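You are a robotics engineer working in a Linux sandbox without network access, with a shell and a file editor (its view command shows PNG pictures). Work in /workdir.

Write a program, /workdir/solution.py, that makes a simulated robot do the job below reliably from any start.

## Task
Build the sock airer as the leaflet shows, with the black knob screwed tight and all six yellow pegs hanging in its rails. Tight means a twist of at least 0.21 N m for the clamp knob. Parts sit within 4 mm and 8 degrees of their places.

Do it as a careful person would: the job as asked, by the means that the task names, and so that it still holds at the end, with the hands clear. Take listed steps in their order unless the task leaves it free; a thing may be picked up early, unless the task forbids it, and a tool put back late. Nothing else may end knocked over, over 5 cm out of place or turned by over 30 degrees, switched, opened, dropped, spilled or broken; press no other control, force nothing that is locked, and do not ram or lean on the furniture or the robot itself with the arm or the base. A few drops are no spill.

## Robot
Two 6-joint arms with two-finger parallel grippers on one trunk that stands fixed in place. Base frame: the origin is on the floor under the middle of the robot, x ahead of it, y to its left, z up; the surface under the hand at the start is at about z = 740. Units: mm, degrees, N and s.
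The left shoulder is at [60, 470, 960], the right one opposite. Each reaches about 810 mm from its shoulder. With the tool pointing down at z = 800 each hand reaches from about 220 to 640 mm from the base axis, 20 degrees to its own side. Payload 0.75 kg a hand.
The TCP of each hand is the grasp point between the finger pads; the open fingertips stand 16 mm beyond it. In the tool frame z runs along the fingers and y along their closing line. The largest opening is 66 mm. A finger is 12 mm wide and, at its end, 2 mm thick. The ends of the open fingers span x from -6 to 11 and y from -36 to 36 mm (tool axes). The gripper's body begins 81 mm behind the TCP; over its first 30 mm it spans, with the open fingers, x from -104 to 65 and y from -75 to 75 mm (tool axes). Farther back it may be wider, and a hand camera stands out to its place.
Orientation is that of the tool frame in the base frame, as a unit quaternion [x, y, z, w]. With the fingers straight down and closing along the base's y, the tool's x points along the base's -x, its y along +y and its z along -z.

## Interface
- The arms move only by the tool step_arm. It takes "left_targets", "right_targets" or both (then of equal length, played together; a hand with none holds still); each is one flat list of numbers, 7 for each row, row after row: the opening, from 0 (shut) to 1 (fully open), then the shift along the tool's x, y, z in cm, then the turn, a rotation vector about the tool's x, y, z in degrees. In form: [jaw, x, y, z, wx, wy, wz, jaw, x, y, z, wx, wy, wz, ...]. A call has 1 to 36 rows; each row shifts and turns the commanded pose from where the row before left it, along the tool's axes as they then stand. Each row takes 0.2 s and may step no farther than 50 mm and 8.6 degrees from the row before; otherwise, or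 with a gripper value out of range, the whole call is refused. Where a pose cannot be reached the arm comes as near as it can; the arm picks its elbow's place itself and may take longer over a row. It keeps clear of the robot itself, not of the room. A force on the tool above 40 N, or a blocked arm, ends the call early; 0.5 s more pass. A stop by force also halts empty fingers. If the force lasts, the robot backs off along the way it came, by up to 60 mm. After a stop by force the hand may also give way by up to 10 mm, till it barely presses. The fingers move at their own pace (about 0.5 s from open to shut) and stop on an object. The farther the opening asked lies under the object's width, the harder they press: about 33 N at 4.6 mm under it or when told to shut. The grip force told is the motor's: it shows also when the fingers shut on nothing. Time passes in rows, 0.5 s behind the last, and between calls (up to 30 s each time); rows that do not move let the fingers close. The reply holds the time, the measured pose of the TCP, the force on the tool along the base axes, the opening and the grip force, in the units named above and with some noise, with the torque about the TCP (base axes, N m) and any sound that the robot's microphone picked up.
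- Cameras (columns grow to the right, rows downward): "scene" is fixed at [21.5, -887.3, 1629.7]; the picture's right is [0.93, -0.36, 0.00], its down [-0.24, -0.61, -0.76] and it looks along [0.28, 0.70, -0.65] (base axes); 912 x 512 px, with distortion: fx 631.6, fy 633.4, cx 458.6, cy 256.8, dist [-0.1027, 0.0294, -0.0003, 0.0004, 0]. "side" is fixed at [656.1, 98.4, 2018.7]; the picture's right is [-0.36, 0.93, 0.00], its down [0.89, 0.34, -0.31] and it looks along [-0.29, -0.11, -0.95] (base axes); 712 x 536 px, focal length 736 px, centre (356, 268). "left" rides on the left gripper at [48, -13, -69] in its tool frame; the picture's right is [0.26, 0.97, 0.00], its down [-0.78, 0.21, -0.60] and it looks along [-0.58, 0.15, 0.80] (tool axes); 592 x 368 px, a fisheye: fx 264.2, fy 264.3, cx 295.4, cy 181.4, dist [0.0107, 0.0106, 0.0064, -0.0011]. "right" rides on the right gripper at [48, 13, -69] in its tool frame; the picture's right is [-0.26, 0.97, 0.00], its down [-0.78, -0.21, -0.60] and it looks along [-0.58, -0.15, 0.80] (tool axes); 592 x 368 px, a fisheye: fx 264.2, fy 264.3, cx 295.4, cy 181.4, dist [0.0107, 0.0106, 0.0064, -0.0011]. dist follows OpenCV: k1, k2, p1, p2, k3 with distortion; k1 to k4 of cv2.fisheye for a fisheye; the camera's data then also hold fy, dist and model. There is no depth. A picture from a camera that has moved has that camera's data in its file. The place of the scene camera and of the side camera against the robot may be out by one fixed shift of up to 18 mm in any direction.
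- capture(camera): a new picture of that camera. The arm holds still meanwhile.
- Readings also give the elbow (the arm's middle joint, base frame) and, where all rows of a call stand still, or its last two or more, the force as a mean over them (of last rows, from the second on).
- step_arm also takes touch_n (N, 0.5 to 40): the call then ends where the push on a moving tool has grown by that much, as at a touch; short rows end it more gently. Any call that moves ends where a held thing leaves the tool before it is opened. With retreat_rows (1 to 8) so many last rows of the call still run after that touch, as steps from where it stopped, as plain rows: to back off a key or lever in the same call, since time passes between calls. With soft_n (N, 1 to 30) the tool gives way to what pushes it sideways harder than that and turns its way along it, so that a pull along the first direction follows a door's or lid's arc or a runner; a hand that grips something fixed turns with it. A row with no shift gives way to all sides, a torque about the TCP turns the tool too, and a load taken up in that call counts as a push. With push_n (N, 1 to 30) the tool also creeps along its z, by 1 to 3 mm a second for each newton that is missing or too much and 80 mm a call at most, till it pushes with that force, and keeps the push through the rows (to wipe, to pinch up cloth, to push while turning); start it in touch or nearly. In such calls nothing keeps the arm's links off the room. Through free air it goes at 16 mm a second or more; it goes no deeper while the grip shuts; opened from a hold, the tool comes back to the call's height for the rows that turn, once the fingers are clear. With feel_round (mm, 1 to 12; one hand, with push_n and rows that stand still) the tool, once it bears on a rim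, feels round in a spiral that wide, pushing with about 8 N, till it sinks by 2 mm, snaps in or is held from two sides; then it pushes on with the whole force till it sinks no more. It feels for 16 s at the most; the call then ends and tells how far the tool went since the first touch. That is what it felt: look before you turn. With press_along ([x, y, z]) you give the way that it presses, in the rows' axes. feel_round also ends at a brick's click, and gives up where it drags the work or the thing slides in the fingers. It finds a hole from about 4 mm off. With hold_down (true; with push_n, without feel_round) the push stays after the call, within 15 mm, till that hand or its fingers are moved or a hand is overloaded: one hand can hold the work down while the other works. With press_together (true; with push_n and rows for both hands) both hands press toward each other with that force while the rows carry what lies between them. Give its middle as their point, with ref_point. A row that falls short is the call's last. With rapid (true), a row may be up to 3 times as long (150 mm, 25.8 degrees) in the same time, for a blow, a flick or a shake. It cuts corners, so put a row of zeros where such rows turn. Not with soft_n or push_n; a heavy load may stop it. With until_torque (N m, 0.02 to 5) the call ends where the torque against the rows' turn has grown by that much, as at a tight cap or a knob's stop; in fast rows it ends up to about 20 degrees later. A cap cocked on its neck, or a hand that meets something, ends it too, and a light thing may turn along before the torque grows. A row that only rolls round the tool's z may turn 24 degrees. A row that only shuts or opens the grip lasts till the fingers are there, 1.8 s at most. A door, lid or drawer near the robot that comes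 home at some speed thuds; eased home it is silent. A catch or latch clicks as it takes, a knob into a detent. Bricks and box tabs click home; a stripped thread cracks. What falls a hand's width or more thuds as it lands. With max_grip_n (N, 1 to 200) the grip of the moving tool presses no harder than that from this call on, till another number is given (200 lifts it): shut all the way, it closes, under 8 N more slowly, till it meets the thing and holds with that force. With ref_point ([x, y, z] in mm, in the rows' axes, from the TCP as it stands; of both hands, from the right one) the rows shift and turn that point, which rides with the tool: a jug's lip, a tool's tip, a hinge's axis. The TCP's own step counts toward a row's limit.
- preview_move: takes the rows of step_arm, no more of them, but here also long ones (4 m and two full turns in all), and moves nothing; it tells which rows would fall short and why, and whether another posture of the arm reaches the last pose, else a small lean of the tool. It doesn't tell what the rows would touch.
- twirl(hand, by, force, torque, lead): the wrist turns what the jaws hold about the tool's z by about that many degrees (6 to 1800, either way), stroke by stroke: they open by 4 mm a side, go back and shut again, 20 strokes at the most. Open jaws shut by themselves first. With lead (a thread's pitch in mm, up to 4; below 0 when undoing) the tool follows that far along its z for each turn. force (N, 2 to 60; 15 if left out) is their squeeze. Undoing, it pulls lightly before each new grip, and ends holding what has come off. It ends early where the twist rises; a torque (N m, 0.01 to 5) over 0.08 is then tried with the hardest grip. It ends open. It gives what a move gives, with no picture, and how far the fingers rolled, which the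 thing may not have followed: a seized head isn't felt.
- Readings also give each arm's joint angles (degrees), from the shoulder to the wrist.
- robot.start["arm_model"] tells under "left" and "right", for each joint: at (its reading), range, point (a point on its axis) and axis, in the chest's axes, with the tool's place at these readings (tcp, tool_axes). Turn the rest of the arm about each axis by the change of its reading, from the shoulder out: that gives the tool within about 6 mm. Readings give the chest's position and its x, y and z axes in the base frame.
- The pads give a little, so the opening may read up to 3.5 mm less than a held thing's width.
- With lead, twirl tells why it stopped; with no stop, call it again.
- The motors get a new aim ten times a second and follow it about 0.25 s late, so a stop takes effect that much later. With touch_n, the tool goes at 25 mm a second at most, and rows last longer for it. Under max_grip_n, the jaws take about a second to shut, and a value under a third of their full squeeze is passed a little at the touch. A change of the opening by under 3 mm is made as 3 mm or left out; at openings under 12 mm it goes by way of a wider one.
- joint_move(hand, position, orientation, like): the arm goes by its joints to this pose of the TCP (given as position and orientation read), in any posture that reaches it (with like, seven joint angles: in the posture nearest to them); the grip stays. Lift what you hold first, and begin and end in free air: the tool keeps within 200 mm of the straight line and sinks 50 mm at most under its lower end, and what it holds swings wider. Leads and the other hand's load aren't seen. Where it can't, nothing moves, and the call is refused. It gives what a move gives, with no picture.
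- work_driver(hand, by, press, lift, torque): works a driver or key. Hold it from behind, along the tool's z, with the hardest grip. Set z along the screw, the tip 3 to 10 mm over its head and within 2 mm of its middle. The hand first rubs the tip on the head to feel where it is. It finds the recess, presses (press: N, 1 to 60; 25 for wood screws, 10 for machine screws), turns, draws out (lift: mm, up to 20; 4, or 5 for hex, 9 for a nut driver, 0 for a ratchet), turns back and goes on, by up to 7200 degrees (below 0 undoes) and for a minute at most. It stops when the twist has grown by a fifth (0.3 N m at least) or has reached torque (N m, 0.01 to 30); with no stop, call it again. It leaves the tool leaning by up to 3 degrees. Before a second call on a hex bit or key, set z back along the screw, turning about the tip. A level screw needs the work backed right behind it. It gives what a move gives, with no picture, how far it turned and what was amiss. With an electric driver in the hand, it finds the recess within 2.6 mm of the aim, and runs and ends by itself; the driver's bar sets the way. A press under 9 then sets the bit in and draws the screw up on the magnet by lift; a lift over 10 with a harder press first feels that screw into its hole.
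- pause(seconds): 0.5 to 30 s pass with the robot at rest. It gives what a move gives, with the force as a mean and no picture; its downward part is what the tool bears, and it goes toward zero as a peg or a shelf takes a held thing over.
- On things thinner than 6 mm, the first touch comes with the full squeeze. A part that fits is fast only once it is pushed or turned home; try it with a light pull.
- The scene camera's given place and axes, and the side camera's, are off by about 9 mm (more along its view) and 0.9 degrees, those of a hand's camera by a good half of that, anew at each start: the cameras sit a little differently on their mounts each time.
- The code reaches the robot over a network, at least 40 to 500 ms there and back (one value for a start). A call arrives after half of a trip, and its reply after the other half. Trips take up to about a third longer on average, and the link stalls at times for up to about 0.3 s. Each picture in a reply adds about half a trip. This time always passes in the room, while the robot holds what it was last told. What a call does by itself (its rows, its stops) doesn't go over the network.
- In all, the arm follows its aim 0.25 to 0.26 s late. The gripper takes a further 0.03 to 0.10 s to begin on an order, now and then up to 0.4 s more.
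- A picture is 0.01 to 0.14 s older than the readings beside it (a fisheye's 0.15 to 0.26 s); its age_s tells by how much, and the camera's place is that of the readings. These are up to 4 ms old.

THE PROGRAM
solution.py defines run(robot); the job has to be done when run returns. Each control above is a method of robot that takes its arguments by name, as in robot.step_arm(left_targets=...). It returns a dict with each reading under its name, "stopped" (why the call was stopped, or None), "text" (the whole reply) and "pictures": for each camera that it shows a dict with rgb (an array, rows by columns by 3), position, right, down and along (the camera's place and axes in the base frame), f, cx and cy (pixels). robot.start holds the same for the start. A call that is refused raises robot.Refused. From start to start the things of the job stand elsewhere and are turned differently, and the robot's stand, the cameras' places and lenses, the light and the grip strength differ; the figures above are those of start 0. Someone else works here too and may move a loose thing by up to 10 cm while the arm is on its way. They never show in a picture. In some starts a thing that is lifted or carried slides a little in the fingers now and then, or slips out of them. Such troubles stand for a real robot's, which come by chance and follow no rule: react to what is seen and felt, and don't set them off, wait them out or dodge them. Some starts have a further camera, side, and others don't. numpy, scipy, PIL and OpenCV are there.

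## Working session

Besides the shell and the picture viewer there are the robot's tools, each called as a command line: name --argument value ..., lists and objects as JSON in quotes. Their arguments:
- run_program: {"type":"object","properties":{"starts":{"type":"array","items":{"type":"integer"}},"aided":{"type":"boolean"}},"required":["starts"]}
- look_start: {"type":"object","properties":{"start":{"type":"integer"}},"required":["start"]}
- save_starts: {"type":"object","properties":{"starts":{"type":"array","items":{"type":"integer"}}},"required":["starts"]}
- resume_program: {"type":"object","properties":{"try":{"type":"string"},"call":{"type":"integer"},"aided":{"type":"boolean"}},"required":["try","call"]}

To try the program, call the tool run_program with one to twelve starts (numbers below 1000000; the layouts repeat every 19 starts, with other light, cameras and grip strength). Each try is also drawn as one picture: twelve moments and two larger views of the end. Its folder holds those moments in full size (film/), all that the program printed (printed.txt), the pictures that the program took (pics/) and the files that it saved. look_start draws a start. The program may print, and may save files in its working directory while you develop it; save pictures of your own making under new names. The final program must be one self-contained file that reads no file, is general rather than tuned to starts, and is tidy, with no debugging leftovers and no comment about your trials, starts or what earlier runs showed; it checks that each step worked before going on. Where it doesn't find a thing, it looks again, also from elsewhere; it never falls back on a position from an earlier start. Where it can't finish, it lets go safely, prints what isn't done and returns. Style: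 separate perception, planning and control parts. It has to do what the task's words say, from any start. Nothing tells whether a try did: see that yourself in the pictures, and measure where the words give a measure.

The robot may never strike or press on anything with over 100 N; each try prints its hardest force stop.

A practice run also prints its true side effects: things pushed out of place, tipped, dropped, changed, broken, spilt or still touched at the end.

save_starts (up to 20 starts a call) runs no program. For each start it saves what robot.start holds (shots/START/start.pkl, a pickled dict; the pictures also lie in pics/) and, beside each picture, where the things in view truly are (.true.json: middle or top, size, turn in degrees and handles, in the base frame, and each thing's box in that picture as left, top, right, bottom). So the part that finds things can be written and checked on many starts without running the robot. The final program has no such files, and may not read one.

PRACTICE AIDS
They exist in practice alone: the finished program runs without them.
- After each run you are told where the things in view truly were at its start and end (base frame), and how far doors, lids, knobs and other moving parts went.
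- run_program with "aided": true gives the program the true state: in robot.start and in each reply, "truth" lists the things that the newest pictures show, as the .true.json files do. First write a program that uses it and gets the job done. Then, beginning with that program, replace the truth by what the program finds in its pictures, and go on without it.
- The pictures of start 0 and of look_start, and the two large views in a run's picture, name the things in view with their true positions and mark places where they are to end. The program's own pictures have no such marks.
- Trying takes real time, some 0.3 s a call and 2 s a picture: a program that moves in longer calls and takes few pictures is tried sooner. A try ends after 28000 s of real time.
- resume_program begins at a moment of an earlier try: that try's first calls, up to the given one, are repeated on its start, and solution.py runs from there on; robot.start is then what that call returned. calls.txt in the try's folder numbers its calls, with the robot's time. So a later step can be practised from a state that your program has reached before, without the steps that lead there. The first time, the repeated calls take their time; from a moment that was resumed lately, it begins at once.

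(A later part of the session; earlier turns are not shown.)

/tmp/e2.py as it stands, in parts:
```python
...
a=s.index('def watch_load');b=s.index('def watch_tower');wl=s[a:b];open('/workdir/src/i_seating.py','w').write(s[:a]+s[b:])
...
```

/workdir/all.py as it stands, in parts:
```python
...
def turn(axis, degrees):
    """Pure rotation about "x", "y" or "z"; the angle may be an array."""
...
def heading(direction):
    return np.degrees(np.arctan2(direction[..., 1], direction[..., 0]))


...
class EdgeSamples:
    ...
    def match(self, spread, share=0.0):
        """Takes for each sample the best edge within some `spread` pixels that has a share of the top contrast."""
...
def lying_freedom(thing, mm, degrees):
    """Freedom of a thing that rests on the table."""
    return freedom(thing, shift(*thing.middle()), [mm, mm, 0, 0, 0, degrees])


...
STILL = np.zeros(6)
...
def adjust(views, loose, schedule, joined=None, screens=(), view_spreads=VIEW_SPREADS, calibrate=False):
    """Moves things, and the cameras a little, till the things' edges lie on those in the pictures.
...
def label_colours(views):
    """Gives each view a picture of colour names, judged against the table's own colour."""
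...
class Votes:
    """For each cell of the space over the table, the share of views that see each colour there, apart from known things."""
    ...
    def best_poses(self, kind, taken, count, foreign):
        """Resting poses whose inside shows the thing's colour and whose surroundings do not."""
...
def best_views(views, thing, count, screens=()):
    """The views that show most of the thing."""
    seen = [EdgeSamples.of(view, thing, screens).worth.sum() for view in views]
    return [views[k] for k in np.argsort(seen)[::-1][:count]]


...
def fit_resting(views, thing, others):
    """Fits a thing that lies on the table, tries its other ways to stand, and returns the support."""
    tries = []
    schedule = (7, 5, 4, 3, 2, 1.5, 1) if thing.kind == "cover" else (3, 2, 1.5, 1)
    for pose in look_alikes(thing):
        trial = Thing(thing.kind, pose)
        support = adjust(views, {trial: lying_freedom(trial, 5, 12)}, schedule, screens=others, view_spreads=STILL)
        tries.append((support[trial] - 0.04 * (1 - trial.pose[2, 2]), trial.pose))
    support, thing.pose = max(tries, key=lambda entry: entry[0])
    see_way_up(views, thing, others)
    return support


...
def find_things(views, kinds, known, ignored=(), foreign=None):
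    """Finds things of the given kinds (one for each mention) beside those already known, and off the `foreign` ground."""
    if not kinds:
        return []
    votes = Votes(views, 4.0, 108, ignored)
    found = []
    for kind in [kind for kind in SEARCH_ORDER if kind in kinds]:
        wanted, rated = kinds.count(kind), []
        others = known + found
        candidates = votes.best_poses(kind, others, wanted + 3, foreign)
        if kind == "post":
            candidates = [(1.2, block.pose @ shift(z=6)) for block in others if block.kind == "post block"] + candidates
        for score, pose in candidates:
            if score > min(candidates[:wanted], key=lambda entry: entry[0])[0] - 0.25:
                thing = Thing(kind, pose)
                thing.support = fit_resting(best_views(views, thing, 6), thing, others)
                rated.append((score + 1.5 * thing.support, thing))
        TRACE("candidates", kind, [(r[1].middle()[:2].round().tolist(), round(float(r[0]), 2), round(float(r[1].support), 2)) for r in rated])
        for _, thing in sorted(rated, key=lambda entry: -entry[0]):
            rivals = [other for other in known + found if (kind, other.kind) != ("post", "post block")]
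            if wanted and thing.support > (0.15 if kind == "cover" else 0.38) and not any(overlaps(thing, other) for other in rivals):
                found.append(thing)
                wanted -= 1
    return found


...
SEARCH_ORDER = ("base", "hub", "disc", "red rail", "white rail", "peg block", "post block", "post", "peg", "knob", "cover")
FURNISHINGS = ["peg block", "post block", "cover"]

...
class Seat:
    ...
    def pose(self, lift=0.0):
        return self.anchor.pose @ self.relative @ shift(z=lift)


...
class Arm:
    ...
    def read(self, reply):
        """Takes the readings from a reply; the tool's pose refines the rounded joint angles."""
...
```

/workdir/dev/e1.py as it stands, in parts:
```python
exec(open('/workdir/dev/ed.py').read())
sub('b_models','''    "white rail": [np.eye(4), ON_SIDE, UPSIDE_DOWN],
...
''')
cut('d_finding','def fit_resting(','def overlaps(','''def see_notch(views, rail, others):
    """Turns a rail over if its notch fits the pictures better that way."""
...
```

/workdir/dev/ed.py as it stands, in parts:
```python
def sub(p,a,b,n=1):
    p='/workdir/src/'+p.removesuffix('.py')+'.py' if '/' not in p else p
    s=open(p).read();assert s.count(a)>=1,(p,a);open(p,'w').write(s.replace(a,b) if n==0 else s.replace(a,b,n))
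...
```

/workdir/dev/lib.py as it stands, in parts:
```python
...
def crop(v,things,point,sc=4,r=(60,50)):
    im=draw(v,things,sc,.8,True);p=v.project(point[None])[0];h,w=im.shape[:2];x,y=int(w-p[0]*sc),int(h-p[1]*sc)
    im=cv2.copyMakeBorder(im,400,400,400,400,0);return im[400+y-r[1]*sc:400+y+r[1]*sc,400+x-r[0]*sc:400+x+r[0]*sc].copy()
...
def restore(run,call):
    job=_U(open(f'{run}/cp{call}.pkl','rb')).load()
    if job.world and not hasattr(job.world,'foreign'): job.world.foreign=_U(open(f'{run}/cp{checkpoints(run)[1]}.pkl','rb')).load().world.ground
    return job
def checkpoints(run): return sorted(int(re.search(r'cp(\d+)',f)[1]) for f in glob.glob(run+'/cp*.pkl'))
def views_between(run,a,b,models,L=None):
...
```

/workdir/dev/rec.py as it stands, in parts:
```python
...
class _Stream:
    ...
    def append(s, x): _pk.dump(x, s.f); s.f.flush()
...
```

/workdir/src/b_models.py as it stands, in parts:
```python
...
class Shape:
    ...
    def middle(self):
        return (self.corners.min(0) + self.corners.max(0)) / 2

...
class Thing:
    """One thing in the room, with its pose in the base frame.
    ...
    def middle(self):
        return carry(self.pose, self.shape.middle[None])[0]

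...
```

```bash
cd /workdir; export OMP_NUM_THREADS=1; cat > dev/t64.py <<'E'
import lib
from lib import *
run='/workdir/runs/039_start61';cps=checkpoints(run);print(cps[:6]);job=restore(run,cps[1]);w=job.world
views=views_between(run,0,cps[1],job.models)[:16];label_colours(views)
votes=Votes(views,4.0,108);c=votes.best_poses('base',[],4,None);print([(s,p[:2,3],heading(p[:3,0])) for s,p in c])
t=Thing('base',c[0][1]);vs=best_views(views,t,6)
for yaw in range(0,90,15):
  for sch in ((3,2,1.5,1),(7,5,4,3,2,1.5,1)):
    tr=Thing('base',c[0][1]@turn('z',yaw));s=adjust(vs,{tr:lying_freedom(tr,5,12)},sch,view_spreads=STILL)[tr];print(yaw,len(sch),round(s,2),tr.pose[:2,3],heading(tr.pose[:3,0])%90)
s=fit_resting(vs,t,[])
cv2.imwrite('/workdir/view/a.png',np.vstack([np.hstack([crop(v,[t],t.middle(),3,(80,70)) for v in vs[k:k+3]]) for k in (0,3)]))
E
cd dev; python t64.py; cat ../src/b_models.py | sed -n 1,306p
```

```text
[2, 48, 96, 132, 148, 164]
[(np.float64(0.9528636836330406), array([484., -32.]), np.float64(24.706618255227518)), (np.float64(0.8805746026337147), array([468., -48.]), np.float64(88.94382571881906)), (np.float64(0.8138471320271492), array([468., -16.]), np.float64(9.882647302091009)), (np.float64(0.7431777194142342), array([628., 120.]), np.float64(84.00250206777356))]
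0 4 0.37 [485.33 -36.68] 16.25338010552703
0 7 0.53 [485.3  -38.41] 8.885314614787964
15 4 0.35 [485.32 -36.68] 29.728863630127044
15 7 0.52 [485.36 -38.51] 11.56128951466092
30 4 0.33 [485.36 -36.74] 60.38206671721375
30 7 0.48 [485.46 -38.36] 80.98732999481952
45 4 0.34 [485.35 -36.28] 76.43066426511272
45 7 0.53 [485.32 -38.35] 6.588329316142222
60 4 0.37 [484.91 -36.7 ] 2.928159140497627
60 7 0.53 [485.33 -38.38] 7.383679277357771
75 4 0.36 [485.22 -36.53] 6.396429529597498
75 7 0.53 [485.3  -38.38] 8.08549013220778


# ======================================================================================
# Models of the things
# ======================================================================================

class Shape:
    """A thing's solids (boxes and upright drums) and sample points along its edges.

    Each edge sample has a direction and the normals of the two faces that meet there.
    """

    def __init__(self, colour, step=4.0):
        self.colour, self.step = colour, step
        self.solids = []
        self.edges = np.zeros((0, 4, 3))
        self.hollow = np.zeros(0, bool)

    def looks(self):
        """The colour names that pictures may give to it."""
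        return {"wood": ("wood", "plain"), "plain": ("plain", "black"), "black": ("black", "plain")}.get(self.colour, (self.colour,))

    def _add(self, points, direction, first, second, hollow=False):
        samples = np.stack(np.broadcast_arrays(points, direction, first, second), 1)
        self.edges = np.concatenate([self.edges, samples])
        self.hollow = np.concatenate([self.hollow, np.full(len(samples), hollow)])

    def line(self, a, b, first, second, hollow=False, step=None):
        a, b = np.array(a, float), np.array(b, float)
        count = max(2, round(length(b - a) / (step or self.step)))
        along = (np.arange(count)[:, None] + 1) / (count + 1)
        self._add(a + (b - a) * along, unit(b - a), first, second, hollow)

    def rim(self, centre, hx, hy, facing, hollow=False, corner=0.0):
        """A level rectangle on a face that looks up (facing 1) or down (-1)."""
        out, step = (-1, 2.0) if hollow else (1, None)
        for s in (1, -1):
            for along, across in (((hx - corner) * X, s * hy * Y), ((hy - corner) * Y, s * hx * X)):
                self.line(centre + across - along, centre + across + along,
                          facing * Z, out * unit(across), hollow, step)

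    def ring(self, radius, z, facing, hollow=False):
        angles = np.linspace(0, 2 * np.pi, max(16, round(6.3 * radius / self.step)), endpoint=False)
        out = np.stack([np.cos(angles), np.sin(angles), 0 * angles], 1)
        self._add(out * radius + z * Z, np.cross(Z, out), facing * Z, -out if hollow else out, hollow)

    def uprights(self, hx, hy, z0, z1, x=0.0):
        for sx, sy in itertools.product((1, -1), repeat=2):
            self.line([x + sx * hx, sy * hy, z0], [x + sx * hx, sy * hy, z1], sx * X, sy * Y)

    def solid(self, hx, hy, z0, z1, x=0.0, is_round=False):
        self.solids.append((np.array([x, 0, (z0 + z1) / 2]), np.array([hx, hy, (z1 - z0) / 2]), is_round))

    def box(self, hx, hy, z0, z1, x=0.0, corner=0.0):
        self.solid(hx, hy, z0, z1, x)
        self.rim(np.array([x, 0, z1]), hx, hy, 1, corner=corner)
        self.rim(np.array([x, 0, z0]), hx, hy, -1, corner=corner)
        if corner < 4:
            self.uprights(hx - 0.2 * corner, hy - 0.2 * corner, z0, z1, x)

    def drum(self, radius, z0, z1):
        self.solid(radius, radius, z0, z1, is_round=True)
        self.ring(radius, z1, 1)
        self.ring(radius, z0, -1)

    def slot(self, x, y, hx, hy, z0, z1):
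        """A rectangular hole through the thing."""
        self.rim(np.array([x, y, z1]), hx, hy, 1, hollow=True)
        self.rim(np.array([x, y, z0]), hx, hy, -1, hollow=True)

    def corners(self):
        signs = np.array(list(itertools.product((-1, 1), repeat=3)))
        return np.concatenate([centre + half * signs for centre, half, _ in self.solids])

    def middle(self):
        return (self.corners.min(0) + self.corners.max(0)) / 2

    def radius(self):
        return length(self.corners - self.middle).max()

    def distance(self, points):
        """Signed distance of points, given in the shape's frame, from its surface."""
        nearest = np.full(points.shape[:-1], np.inf)
        for centre, half, is_round in self.solids:
            beyond = np.abs(points - centre) - half
            if is_round:
                beyond[..., 0], beyond[..., 1] = length((points - centre)[..., :2]) - half[0], -np.inf
            nearest = np.minimum(nearest, length(np.maximum(beyond, 0)) + np.minimum(beyond.max(-1), 0))
        return nearest

    def cloud(self, step, low, high):
        """Points of a regular grid whose distance from the surface lies between two bounds."""
        reach = np.floor((self.corners.max(0) - self.middle + max(high, 0)) / step)
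        grid = np.stack(np.meshgrid(*(np.arange(-n, n + 1) * step for n in reach)), -1).reshape(-1, 3) + self.middle
        distance = self.distance(grid)
        return grid[(distance >= low) & (distance <= high)]

    def outline_from(self, eye):
        """Edge samples, with the sides of the drums as they appear from `eye`."""
        sides = Shape(self.colour, self.step / 2)
        for centre, half, is_round in self.solids:
            distance = length(eye[:2] - centre[:2])
            if is_round and half[2] > 8 and distance > 1.5 * half[0]:
                towards = unit((eye - centre) * [1, 1, 0])
                cosine = half[0] / distance
                for s in (1, -1):
                    out = cosine * towards + s * np.sqrt(1 - cosine ** 2) * np.cross(Z, towards)
                    foot = centre + out * half[0]
                    sides.line(foot - Z * half[2], foot + Z * half[2], towards, -towards)
        return np.concatenate([self.edges, sides.edges]), np.concatenate([self.hollow, sides.hollow])


BASE_RADIUS, PLATE_TOP, SOCKET_TOP, POST_SEAT = 70.0, 14.0, 50.0, 16.0
POST_SHOULDER, SPIGOT_TOP, STUD_TOP = 150.0, 180.0, 202.0
HUB_HEIGHT, RAIL_HEIGHT, DISC_HEIGHT, KNOB_HEIGHT, PEG_STEM = 12.0, 18.0, 10.0, 22.0, 50.0
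PEG_HOLES = {"white rail": (-112.3, -62.2, 62.2, 112.3), "red rail": (-85.2, 85.2)}


def rail_shape(name, colour, half_length, bridge):
    rail = Shape(colour)
    arm = (half_length - 13.2) / 2
    for s in (1, -1):
        rail.box(arm, 12.45, 0, RAIL_HEIGHT, x=s * (13.2 + arm))
        for z, facing in zip(bridge, (-Z, Z)):
            rail.line([-13, s * 12.45, z], [13, s * 12.45, z], facing, s * Y)
    rail.solid(13.2, 12.45, *bridge)
    rail.slot(0, 0, 6.2, 6.2, *bridge)
    for x in PEG_HOLES[name]:
        rail.slot(x, 0, 6.4, 5.4, 0, RAIL_HEIGHT)
    return rail


def make_shapes():
    base = Shape("plain", 5.0)
    base.drum(BASE_RADIUS - 0.5, 1.9, PLATE_TOP)
    base.solid(16, 16, PLATE_TOP, SOCKET_TOP)
    base.rim(SOCKET_TOP * Z, 16, 16, 1, corner=2)
    base.rim(SOCKET_TOP * Z, 9.2, 9.2, 1, hollow=True)
    base.uprights(15.7, 15.7, 16, SOCKET_TOP - 2)

    post = Shape("plain", 3.0)
    post.box(8.9, 8.9, 0, POST_SHOULDER + 0.3)
    post.solid(5.9, 5.9, POST_SHOULDER, SPIGOT_TOP)
    post.uprights(5.9, 5.9, POST_SHOULDER, SPIGOT_TOP - 2)
    post.rim((SPIGOT_TOP - 1.7) * Z, 5.9, 5.9, 1)
    post.solid(4, 4, SPIGOT_TOP, STUD_TOP, is_round=True)
    post.ring(3.8, STUD_TOP, 1)

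    hub = Shape("blue")
    hub.box(27, 27, 0, HUB_HEIGHT, corner=6)
    hub.slot(0, 0, 6.15, 6.15, 0, HUB_HEIGHT)

    disc = Shape("blue", 3.0)
    disc.drum(24.7, 0, DISC_HEIGHT)
    disc.ring(4.7, DISC_HEIGHT, 1, hollow=True)
    disc.ring(4.7, 0, -1, hollow=True)

    knob = Shape("black", 2.5)
    knob.drum(15.2, 0, KNOB_HEIGHT)

    peg = Shape("yellow", 2.5)
    peg.solid(5.9, 4.95, 0, PEG_STEM)
    peg.uprights(5.9, 4.95, 0, PEG_STEM)
    peg.rim(0 * Z, 5.9, 4.95, -1)
    peg.box(9.95, 9, PEG_STEM, 64.3, corner=2)

    post_block = Shape("wood", 5.0)
    post_block.box(35, 35, 0, 40, corner=2)

    peg_block = Shape("wood", 6.0)
    peg_block.box(72, 48, 0, 36, corner=2)
    for x, y in itertools.product((-52, 0, 52), (-28, 28)):
        peg_block.rim(np.array([x, y, 36]), 6.5, 6.5, 1, hollow=True)

    cover = Shape("clear")
    cover.drum(27.5, 0, 106)

    return {"base": base, "post": post, "hub": hub, "disc": disc, "knob": knob, "peg": peg,
            "white rail": rail_shape("white rail", "plain", 127.2, (0, 9)),
            "red rail": rail_shape("red rail", "red", 100.0, (9, RAIL_HEIGHT)),
            "post block": post_block, "peg block": peg_block, "cover": cover}


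SHAPES = make_shapes()
ON_SIDE, ON_END, UPSIDE_DOWN = turn("x", 90), turn("y", 90), turn("x", 180)
WAYS_TO_REST = {
    "post": [np.eye(4), ON_SIDE],
    "hub": [np.eye(4), ON_SIDE],
    "white rail": [np.eye(4), ON_END, ON_END.T, ON_SIDE],
    "red rail": [np.eye(4), ON_END, ON_END.T, ON_SIDE],
    "disc": [np.eye(4), ON_SIDE],
    "knob": [np.eye(4), ON_SIDE],
    "peg": [np.eye(4), turn("x", 85.4), turn("y", 85.4), UPSIDE_DOWN],
}
TURN_SYMMETRY = {"base": 4, "post": 4, "hub": 4, "post block": 4, "disc": 24, "knob": 24, "cover": 24}


def resting_poses(kind):
    """The ways a thing can rest on the table, with its middle over the origin."""
    shape, poses = SHAPES[kind], []
    for attitude in WAYS_TO_REST.get(kind, [np.eye(4)]):
        x, y, _ = carry(attitude, shape.middle[None])[0]
        lowest = carry(attitude, shape.edges[:, 0])[:, 2].min() - (1.9 if kind == "base" else 0)
        poses.append(shift(-x, -y, TABLE_Z - lowest) @ attitude)
    return poses


def symmetries(kind):
    """The turns about its own axis that leave a thing looking the same."""
    return turn("z", np.arange(0, 360, 360 / TURN_SYMMETRY.get(kind, 2)))


class Thing:
    """One thing in the room, with its pose in the base frame.

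    `support` tells how well the pictures bore it out when it was found. It `is_askew` if it lies on or against other
    things. Where it cannot be gripped squarely, the closing fingers are left to turn it by `skew`.
    """

    def __init__(self, kind, pose):
        self.kind, self.shape, self.pose = kind, SHAPES[kind], pose
        self.support, self.is_askew, self.skew = 1.0, False, 0

    def pose_in_grip(self):
        return shift(*self.middle()) @ turn("z", self.skew) @ shift(*-self.middle()) @ self.pose

    def middle(self):
        return carry(self.pose, self.shape.middle[None])[0]

    def turned_over(self):
        """Its pose after half a turn about its own x axis."""
        return self.pose @ shift(*self.shape.middle) @ UPSIDE_DOWN @ shift(*-self.shape.middle)

    def lowest(self):
        return carry(self.pose, self.shape.edges[:, 0])[:, 2].min()

    def hulls(self):
        """For each solid, points whose convex hull is that solid."""
        for centre, half, is_round in self.shape.solids:
            flat = carry(turn("z", np.arange(0, 360, 30)), X[None])[:, 0] if is_round else [X + Y, X - Y, Y - X, -X - Y]
            yield carry(self.pose, centre + half * np.concatenate([np.array(flat) + Z, np.array(flat) - Z]))

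    def around(self, point, radius):
        """A copy of the thing that has only the edges near a point."""
        part, near = copy.copy(self), length(carry(self.pose, self.shape.edges[:, 0]) - point) < radius
        part.shape = copy.copy(self.shape)
        part.shape.edges, part.shape.hollow = self.shape.edges[near], self.shape.hollow[near]
        return part

    def distance(self, points):
        return self.shape.distance((points - self.pose[:3, 3]) @ self.pose[:3, :3])


def make_airer():
    """The parts in the leaflet's order, placed in the frame of the airer's base."""
    hub = POST_SEAT + POST_SHOULDER
    rails = {"white rail": shift(z=hub + HUB_HEIGHT), "red rail": shift(z=hub + HUB_HEIGHT) @ turn("z", 90)}
    disc = hub + HUB_HEIGHT + RAIL_HEIGHT
    stack = {"base": np.eye(4), "post": shift(z=POST_SEAT), "hub": shift(z=hub), **rails,
             "disc": shift(z=disc), "knob": shift(z=disc + DISC_HEIGHT)}
    pegs = [Thing("peg", pose @ shift(x, 0, RAIL_HEIGHT - PEG_STEM)) for name, pose in rails.items() for x in PEG_HOLES[name]]
    return [Thing(kind, pose) for kind, pose in stack.items()] + pegs


AIRER = make_airer()
KIT = [part.kind for part in AIRER]
POST, KNOB = KIT.index("post"), KIT.index("knob")
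HOLDERS = [None, 0, 1, 1, 1, 1, 1, 3, 3, 3, 3, 4, 4]
# How far above its seat a part first meets its counterpart.
ENTRY = {"post": 34, "hub": 52, "white rail": 40, "red rail": 31, "disc": 22, "knob": 12, "peg": 50}
PAD = np.array([3.8, 0.0, 11.0])
SQUARE, ROUND = turn("z", np.arange(0, 360, 90)), turn("z", np.arange(0, 360, 15))


def within_holder(index):
    """The pose of a part of the airer in the frame of the part that takes it."""
    return inverse(AIRER[HOLDERS[index]].pose) @ AIRER[index].pose


def finger_section(z, opening, inner, outer):
    """Corners of a cut through the finger on the tool's +y side."""
    back = 16 - z
    return [[x, opening / 2 + y, z] for x in (-1.5 - 0.352 * back, 9 + 0.2 * back) for y in (inner, outer)]


def finger_hulls(opening):
    """Convex pieces that together cover both fingers, in the tool frame."""
    blade = finger_section(16, opening, 0, 2) + finger_section(-35, opening, 4.8, 24)
    root = finger_section(-35, opening, 4, 38) + finger_section(-67, opening, 7, 38)
    return [np.array(piece) * [1, s, 1] for piece in (blade, root) for s in (1, -1)]


def finger_outline(opening, eye):
    """Points and directions of the fingers' edges that stand out as seen from `eye`."""
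    edges = Shape("black", 2.0)
    for s in (1, -1):
        tip, knuckle = (np.array(finger_section(z, opening, 0.095 * (16 - z), 2 + 0.433 * (16 - z))) * [1, s, 1]
                        for z in (12, -18))
        edges.line(tip[3], knuckle[3], Z, Z)
        if opening > 25 and opening / 2 - s * eye[1] > 12:
            edges.line(tip[0], tip[0] + 1.55 * (knuckle[0] - tip[0]), Z, Z)
            edges.line([-1, s * opening / 2, 16], [7, s * opening / 2, 16], Z, Z, step=1.3)
    return edges.edges[:, 0], edges.edges[:, 1]
```

View /workdir/view/a.png

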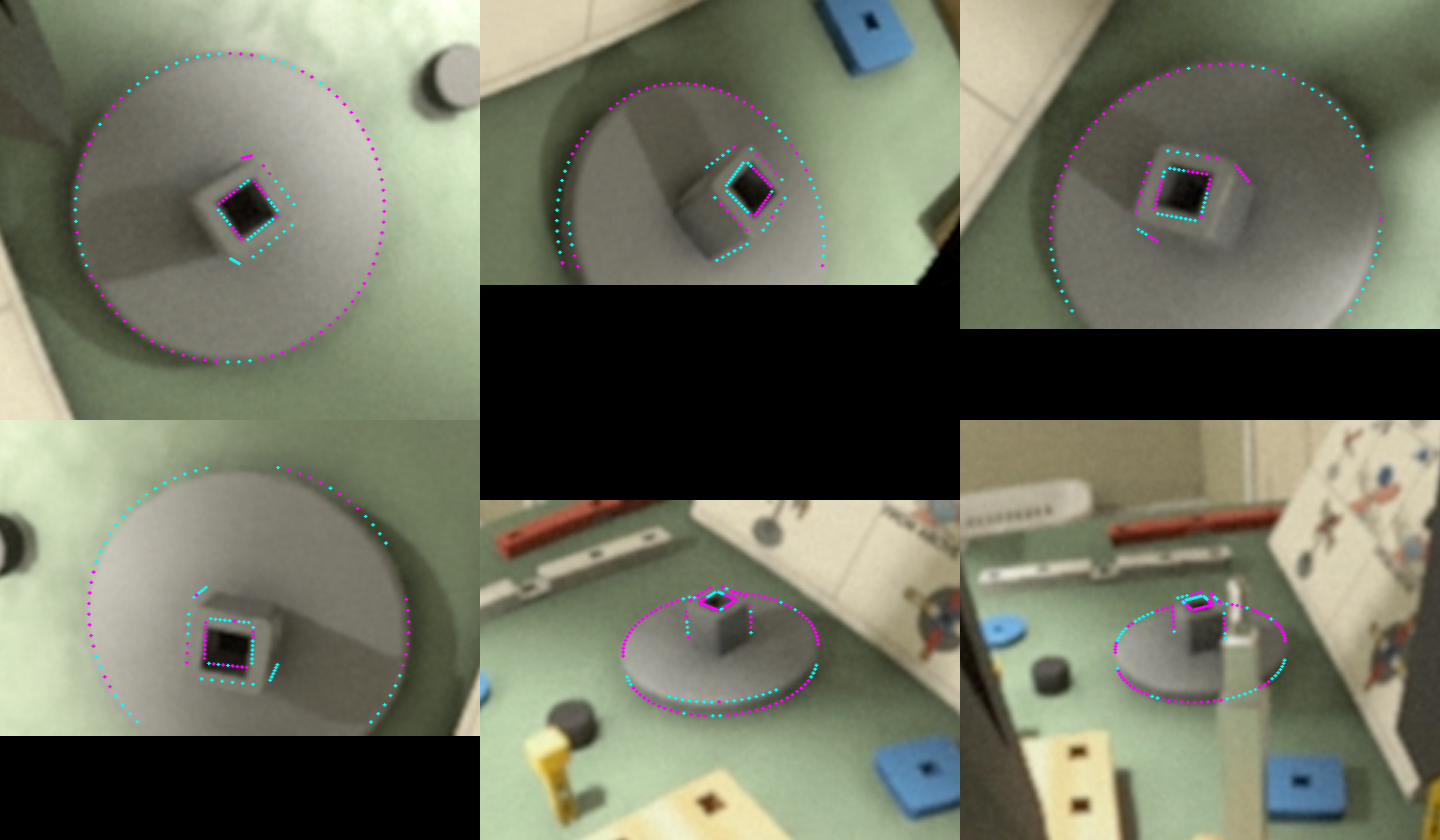

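```bash
cd /workdir; export OMP_NUM_THREADS=1; python - <<'E'
exec(open('dev/ed.py').read())
sub('d_finding','if thing.kind == "cover" else (3, 2, 1.5, 1)','if thing.kind in ("base", "cover") else (3, 2, 1.5, 1)')
sub('d_finding','thing.support > (0.15 if kind == "cover" else 0.38) and','thing.support > LEAST_SUPPORT.get(kind, 0.38) and')
sub('d_finding','FURNISHINGS = [','LEAST_SUPPORT = {"base": 0.3, "cover": 0.15}\nFURNISHINGS = [')
E
cat dev/ed.py
python - <<'E'
import glob,re,collections
S=collections.defaultdict(list)
for run in sorted(glob.glob('/workdir/runs/03[2-9]_*')):
    try: L=[l for l in open(run+'/trace.txt')]
    except: continue
    last={}
    for l in L:
        if ' stock ' in l: break
        m=re.match(r'\s*\d+.*? candidates (.*?) (\[.*\])',l)
        if m:
            try: last[m[1]]=eval(m[2])
            except Exception as e: pass
    for k,c in last.items():
        c=sorted(c,key=lambda e:-e[1])
        if c: S[k].append((c[0][2] if k!='peg' else sorted({tuple(round(x/20) for x in e[0]):e[2] for e in c[::-1]}.values())[::-1][:6][-1],run[-11:]))
for k,v in S.items(): print(k,len(v),sorted(v)[:5])
E
```

```text
def sub(p,a,b,n=1):
    p='/workdir/src/'+p.removesuffix('.py')+'.py' if '/' not in p else p
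    s=open(p).read();assert s.count(a)>=1,(p,a);open(p,'w').write(s.replace(a,b) if n==0 else s.replace(a,b,n))
def cut(p,start,end,new):
    p='/workdir/src/'+p.removesuffix('.py')+'.py' if '/' not in p else p
    s=open(p).read();a=s.index(start);b=s.index(end,a+1) if end else len(s);open(p,'w').write(s[:a]+new+s[b:])
base 52 [(0.28, '038_start51'), (0.31, '039_start61'), (0.42, '039_start63'), (0.49, '033_start31'), (0.5, '033_start25')]
hub 52 [(0.57, '033_start26'), (0.63, '037_start30'), (0.68, '039_start69'), (0.71, '033_start30'), (0.71, '039_start66')]
disc 52 [(0.62, '039_start66'), (0.63, '037_start51'), (0.66, '038_start60'), (0.67, '038_start51'), (0.68, '033_start29')]
red rail 52 [(0.52, '/032_start0'), (0.53, '/033_start0'), (0.57, '038_start57'), (0.58, '038_start51'), (0.62, '033_start32')]
white rail 52 [(0.48, '/032_start5'), (0.49, '038_start60'), (0.51, '038_start55'), (0.53, '033_start32'), (0.53, '037_start51')]
peg block 52 [(0.55, '034_start40'), (0.55, '039_start69'), (0.58, '038_start60'), (0.6, '037_start30'), (0.6, '039_start66')]
post block 52 [(0.57, '037_start30'), (0.6, '034_start40'), (0.62, '039_start69'), (0.67, '033_start30'), (0.68, '033_start26')]
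post 52 [(0.5, '034_start40'), (0.54, '037_start30'), (0.57, '038_start68'), (0.58, '039_start69'), (0.59, '/032_start3')]
peg 52 [(0.44, '039_start69'), (0.47, '033_start31'), (0.49, '034_start40'), (0.51, '038_start59'), (0.53, '037_start30')]
knob 52 [(0.36, '034_start30'), (0.39, '033_start30'), (0.41, '/032_start8'), (0.41, '034_start40'), (0.41, '034_start49')]
cover 52 [(0.16, '034_start48'), (0.17, '032_start10'), (0.23, '033_start29'), (0.23, '037_start29'), (0.26, '039_start69')]
```

```bash
cd /workdir; cat src/f_grasps.py
```

```text
# ======================================================================================
# Planning: grasps, moves, and the site to build on
# ======================================================================================

Grasp = collections.namedtuple("Grasp", "pose width opening")
Move = collections.namedtuple("Move", "cost side thing grasp goal")

BACK_OFF, TABLE_RISE = 45.0, 30.0
TABLE_WEIGHT, SEAT_WEIGHT, RELAY_COST, DEAD_END = 0.5, 1.5, 3.0, 60.0

# For each kind: the points where the pads may go, the turns that bring y onto a closing direction, and the widths there.
RAIL_GRIPS = ([(x, 0, 9) for x in (28, -28, 40, -40)], [*turn("z", [0, 180]), *ON_SIDE @ turn("z", [0, 180])], (25, 25, 18, 18))
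GRIPS = {
    "base": ([(0, 0, 36)], SQUARE, 32),
    "post": ([(0, 0, 125), (0, 0, 95), (0, 0, 65)], SQUARE, 18),
    "hub": ([(0, 0, 8)], SQUARE, 54),
    "white rail": RAIL_GRIPS,
    "red rail": RAIL_GRIPS,
    "disc": ([(0, 0, 7.5)], ROUND, 49.5),
    "knob": ([(0, 0, 13)], ROUND, 31),
    "peg": ([(0, 0, 58)], SQUARE, (18, 20)),
}
# How far above its seat a part is brought.
RISE = {"base": 0, "post": 48, "hub": 64, "white rail": 52, "red rail": 52, "disc": 34, "knob": 22, "peg": 62}
# The tilts of the tool for seating a part; the camera has to see the foot of one that goes into a hole.
SEATING_TILTS = {"post": (-15, 0), "peg": (-30, 7.5)}


@functools.cache
def grasps_of(kind):
    """Tool poses in the thing's frame, their tilts, how much each is disliked, and the widths."""
    points, closings, widths = GRIPS[kind]
    ways, grasps = zip(closings, np.resize(widths, len(closings))), []
    for (rank, point), (closing, width), tilt in itertools.product(enumerate(points), ways, np.arange(-180, 180, 7.5)):
        pose = shift(*point) @ closing @ POINTING_DOWN @ turn("y", tilt) @ shift(*-PAD)
        pose = pose @ shift(z=-2.0 * (kind in ("post", "peg") and abs(tilt) > 30))
        lowest = carry(pose, np.array(finger_section(16, 0, 0, 0)))[:, 2].min()
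        dislike = 0.4 * (rank // 2 if "rail" in kind else rank)
        grasps.append((shift(z=max(0, 2.5 - lowest)) @ pose, tilt, dislike, width))
    return [np.array(column) for column in zip(*grasps)]


def make_grasp(kind, index):
    poses, _, _, widths = grasps_of(kind)
    return Grasp(poses[index], widths[index], min(widths.max() + 13, 66))


def rise_of(thing):
    """How far a thing has to be lifted to come free."""
    return TABLE_RISE if thing.lowest() < TABLE_Z + 3 else RISE[thing.kind]


def strain(model, tools, rise):
    """How awkward it is for an arm to work at tool poses and above them; inf where it cannot."""
    joints = model.joints(np.array([tools, shift(z=rise) @ tools, tools @ shift(z=-BACK_OFF)]))
    margin = joint_margin(joints).min(0)
    excess = [(75 - joints[..., 2].min(0)) / 14, (joints[0, ..., 2] - 115) / 14, (np.abs(joints[0, ..., 3]) - 25) / 25,
              angle_between(tools[..., :3, 2], -Z) / 25]
    camera_on_top = tools[..., 2, 0] > 0.05
    cost = (np.maximum(excess, 0) ** 2).sum(0) + 8 / (np.abs(margin) + 3) + 0.6 * camera_on_top
    return np.where((margin > 1) & (np.abs(joints - joints[0]).max((0, -1)) < 40), cost, np.inf)


def handling_costs(model, thing, obstacles, rise, allowed=True):
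    """For each grasp, the cost of taking or leaving the thing where it is; inf where impossible."""
    tools = thing.pose_in_grip() @ grasps_of(thing.kind)[0]
    costs = np.where(allowed, strain(model, tools, rise), np.inf)
    able = np.isfinite(costs)
    if able.any():
        tools = tools[able]
        stations = [shift(z=rise * k) @ tools for k in (0, 0.3, 0.6, 1)] + [tools @ shift(z=-BACK_OFF * k) for k in (0.4, 1)]
        grasp = make_grasp(thing.kind, 0)
        room = Body(model, grasp.opening).clearance(obstacles.plus(thing), np.nan_to_num(model.joints(np.array(stations))))
        lowest = room.min(0)
        if thing.lowest() < TABLE_Z + 3:  # The fingers must not meet a neighbour as they close.
            centres, radii = gripper_spheres(model.side, round(grasp.width))
            lowest = np.minimum(lowest, obstacles.clearance(carry(tools, centres[radii < 10]), radii[radii < 10]))
        costs[able] += np.where(lowest > 0, 10 / (np.abs(lowest) + 2) + 8 / (np.abs(room[[3, 5]].min(0)) + 2), np.inf)
    return costs


def taking_costs(models, thing, obstacles):
    """The cost of taking the thing, for each arm and grasp."""
    others, dislike = obstacles.without(thing), grasps_of(thing.kind)[2]
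    return np.array([TABLE_WEIGHT * handling_costs(models[side], thing, others, rise_of(thing)) + dislike for side in SIDES])


def fit_for_seating(kind):
    """Which grasps of a part will do for seating it."""
    low, high = SEATING_TILTS.get(kind, (-60, 60))
    poses, tilts, _, _ = grasps_of(kind)
    return (low <= tilts) & (tilts <= high) & (np.abs(poses[:, 2, 1]) < 0.1)


def seating_costs(models, seats, obstacles):
    """The cost of seating a part, for each seat, arm and grasp."""
    kind = seats[0].kind
    slant = np.maximum(np.abs(grasps_of(kind)[1]) - 22.5, 0) * (kind != "peg")
    costs = [[handling_costs(models[side], Thing(kind, seat.pose()), obstacles, RISE[kind], fit_for_seating(kind)) for side in SIDES]
             for seat in seats]
    return SEAT_WEIGHT * np.array(costs) + (slant / 5) ** 2


def cheapest(costs, thing, goals):
    """The move that belongs to the least of costs given for each goal, arm and grasp."""
    goal, side, grasp = np.unravel_index(costs.argmin(), costs.shape)
    return Move(costs.min(), SIDES[side], thing, make_grasp(thing.kind, grasp), goals[goal])


def free_places(thing, obstacles, rests, count):
    """Up to `count` poses of the thing on free parts of the table, and how crowded or unsteady each is."""
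    room, rng, draws = FloorRoom(obstacles), np.random.default_rng(0), 25000
    spots = rng.choice(np.append(room.places(20, 1), [room.origin], 0), draws)
    poses = shift(*spots.T) @ turn("z", rng.uniform(0, 360, draws)) @ rng.choice(rests, draws)
    gaps = room.at(carry(poses, thing.shape.edges[::len(thing.shape.edges) // 30, 0])).min(1)
    free = np.nonzero(gaps > 10)[0][:count]
    is_tall = np.ptp(carry(poses[free], thing.shape.corners)[..., 2], axis=1) > 100
    is_tipped = (poses[free, 2, 2] < 0.9) & (thing.kind != "post")
    return poses[free], 40 / np.minimum(gaps[free], 45) + 12 * is_tall + 3 * is_tipped


def rough_costs(model, places, grasps, *surroundings):
    """Costs of handling a thing on the table that mind only the wrist's room, for each set of obstacles, place and grasp."""
    costs = np.full((len(surroundings), len(places), len(grasps)), np.inf, np.float32)
    wrists = carry(places, carry(grasps, Z[None] * -WRIST_TO_TCP)[:, 0]) - SHOULDERS[model.side]
    closing, pointing = (places[:, 2, :3] @ grasps[:, :3, axis].T for axis in (1, 2))
    pairs = np.argwhere((np.abs(closing) < 0.2) & (pointing < -0.35) & (length(wrists) < 610))
    for place, grasp in (chunk.T for chunk in np.array_split(pairs, len(pairs) // 5000 + 1) if len(chunk)):
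        tools = places[place] @ grasps[grasp]
        strains = TABLE_WEIGHT * strain(model, tools, TABLE_RISE)
        for row, obstacles in zip(costs, surroundings):
            room = obstacles.clearance(carry(tools, np.outer([-110, -160, -210], Z)), np.full(3, 48.0))
            row[place, grasp] = np.where(room > 0, strains, np.inf)
    return costs


def best_relay(models, thing, seating, now, later):
    """The best way to put the thing down elsewhere, given the costs of seating it and the obstacles then.

    It may take up to two more such moves before the thing can be seated.
    """
    taking = taking_costs(models, thing, now)
    now, later = now.without(thing), later.without(thing)
    grasps, _, dislike, _ = grasps_of(thing.kind)
    rests = resting_poses(thing.kind)[:3 if thing.kind == "post" or thing.pose[2, 2] < 0.9 else 1]
    if thing.pose[2, 2] < -0.9 and thing.lowest() < TABLE_Z + 3:
        rests.append(shift(*-thing.middle()[:2]) @ thing.pose)
    places, awkwardness = free_places(thing, now.plus(*later.things), rests, 500000 // len(grasps))
    best = Move(np.inf, None, thing, None, None)
    if not len(places) or np.isinf(taking).all():
        return best
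    rough = np.stack([rough_costs(models[side], places, grasps, now, later) for side in SIDES], 2)
    onward = seating + dislike
    for _ in range(2):
        from_place = (rough[1] + onward).min((1, 2)) + awkwardness
        onward = np.minimum(seating, (rough[0] + from_place[:, None, None]).min(0) + 2 * RELAY_COST) + dislike
    onward = np.where(taking < 9, seating + dislike, onward)

    def total(putting, retaking):
        rest = np.minimum((retaking + onward).min((-1, -2)), DEAD_END + np.minimum(putting.min(-1), 9).sum(-1))
        return taking + putting + rest[..., None, None] + RELAY_COST

    outlook = total(*rough).min((1, 2)) + awkwardness
    for tried in range(100):
        if outlook.min() + tried / 8 >= best.cost:
            break
        k = outlook.argmin()
        exact = [[handling_costs(models[side], Thing(thing.kind, places[k]), obstacles, TABLE_RISE, np.isfinite(costs[k, s]))
                  for s, side in enumerate(SIDES)] for obstacles, costs in zip((now, later), rough)]
        move = cheapest(total(*TABLE_WEIGHT * np.array(exact))[None] + awkwardness[k], thing, places[[k]])
        best = move if move.cost < best.cost else best
        outlook += np.exp(-length(places[:, :2, 3] - places[k, :2, 3]) / 15) / 2
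        outlook[k] = np.inf
    return best


def place_for_load(model, load, opening, obstacles):
    """A free place where an arm can put down what it holds, however it holds it; None if there is none."""
    places, awkwardness = free_places(load, obstacles, resting_poses(load.kind)[:3], 5000)
    costs = rough_costs(model, places, inverse(load.pose)[None], obstacles)[0, :, 0] + awkwardness
    for k in np.argsort(costs)[:min(200, np.isfinite(costs).sum())]:
        tool = places[k] @ inverse(load.pose)
        stations = np.array([tool, shift(z=TABLE_RISE) @ tool, tool @ shift(z=-BACK_OFF)])
        if Body(model, opening).clearance(obstacles, model.joints(stations)).min() > 0:
            return places[k]
    return None


def places_to_look_from(models, point, obstacles):
    """Arms and joint angles that show a point closely from up to three sides."""
    rng, chosen = np.random.default_rng(0), []
    turns = turn("z", rng.uniform(0, 360, 400)) @ turn("y", rng.uniform(0, 45, 400)) @ turn("z", rng.uniform(0, 360, 400))
    tools = shift(*point) @ turns @ POINTING_DOWN @ shift(25, 0, -rng.uniform(90, 150, 400))
    for side, model in models.items():
        costs = strain(model, tools, 0)
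        able = np.nonzero(costs < 12)[0]
        clear = Body(model, 66).clearance(obstacles, model.joints(tools[able])) > 12 if len(able) else []
        chosen += [(costs[k], side, model.joints(tools[k])) for k in able[clear]]
    looks, sights = [], []
    for _, side, joints in sorted(chosen, key=lambda entry: entry[0]):
        sight = models[side].camera(joints)[:3, 3] - point
        if len(looks) < 3 and all(angle_between(sight, other) > 30 for other in sights):
            looks.append((side, joints))
            sights.append(sight)
    return looks


def pair_up(models, things, seatings, obstacles):
    """Shares the things among the seats. Gives for each pair the cost of the direct move, the thing and the seat."""
    takings = [taking_costs(models, thing, obstacles) for thing in things]
    costs = np.array([[min((taking + seating).min(), DEAD_END + min(taking.min(), 9)) for seating in seatings] for taking in takings])
    return [(costs[row, column], things[row], column) for row, column in zip(*linear_sum_assignment(costs))]


def way_of_base(start, goal):
    """Poses of the base as it slides straight from one pose to another."""
    steps = np.linspace(0, 1, int(gap(start, goal)[0] / 20) + 2)
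    yaw = heading((inverse(start) @ goal)[:3, 0])
    return shift(*np.outer(steps, goal[:3, 3] - start[:3, 3]).T) @ start @ turn("z", steps * yaw)


def best_slide(models, base, site, obstacles):
    """The best arm and grasp to slide the base to the site."""
    goals = np.array([goal for goal in site @ symmetries("base") if gap(base.pose, goal)[1] < 80])
    others = obstacles.without(base)
    costs = [[np.mean([handling_costs(models[side], Thing("base", pose), others, 0) for pose in way_of_base(base.pose, goal)], 0)
              + gap(base.pose, goal)[1] / 30 for side in SIDES] for goal in goals]
    return cheapest(np.array(costs), base, goals)


def lies_in_way(thing, places):
    """Whether the base would touch the thing, for each way (... x n x 2) that its middle may take."""
    outline = carry(thing.pose, thing.shape.edges[::3, 0])[:, :2]
    return length(places[..., None, :] - outline).min((-1, -2)) < BASE_RADIUS + 8


def rank_sites(models, base, loose, fixed):
    """Poses for the base, the best first: all seats are easy to reach, and little has to be cleared away."""
    room, start = FloorRoom(fixed), base.pose[:2, 3]
    places = room.places(BASE_RADIUS + 4, 2)
    places = np.concatenate([[start], places[length(places - start) < 260]])
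    ways = start + (places - start)[:, None] * np.linspace(0, 1, 12)[:, None]
    is_open = room.at(ways).min(1) >= min(BASE_RADIUS + 4, room.at(start) - 2)
    places, ways = places[is_open], ways[is_open]
    costs = length(places - start) / 60 + 6 / (room.at(places) - BASE_RADIUS + 1).clip(2)
    costs += sum(lies_in_way(thing, ways) * RELAY_COST * (1 + thing.shape.radius / 100) for thing in loose)
    sites = shift(*places.T, TABLE_Z)[:, None] @ turn("z", np.arange(0, 180, 15))
    costs = costs[:, None]
    for part in AIRER[1:]:
        grasps, tilts, dislike, _ = grasps_of(part.kind)
        grasps = grasps[np.isin(tilts, (0,) if part.kind == "knob" else (0, -15, -30, -45)) & (dislike == 0) & fit_for_seating(part.kind)]
        tools = part.pose @ grasps[::1 + 2 * (len(grasps) > 50)]
        middle = np.mean([thing.middle() for thing in loose if thing.kind == part.kind] or [base.middle()], 0)
        handover = RELAY_COST * (6 if part.shape.radius > 60 else 1)
        strains = {side: np.stack([strain(models[side], sites[:, k, None] @ tools, RISE[part.kind]).min(1) for k in range(12)], 1)
                   for side in SIDES}
        costs = costs + np.min([SEAT_WEIGHT * strains[side] + handover * (length((middle - SHOULDERS[side])[:2]) > 640)
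                                for side in SIDES], 0).clip(0, DEAD_END)
    return sites.reshape(-1, 4, 4)[np.argsort(costs.ravel())]
```

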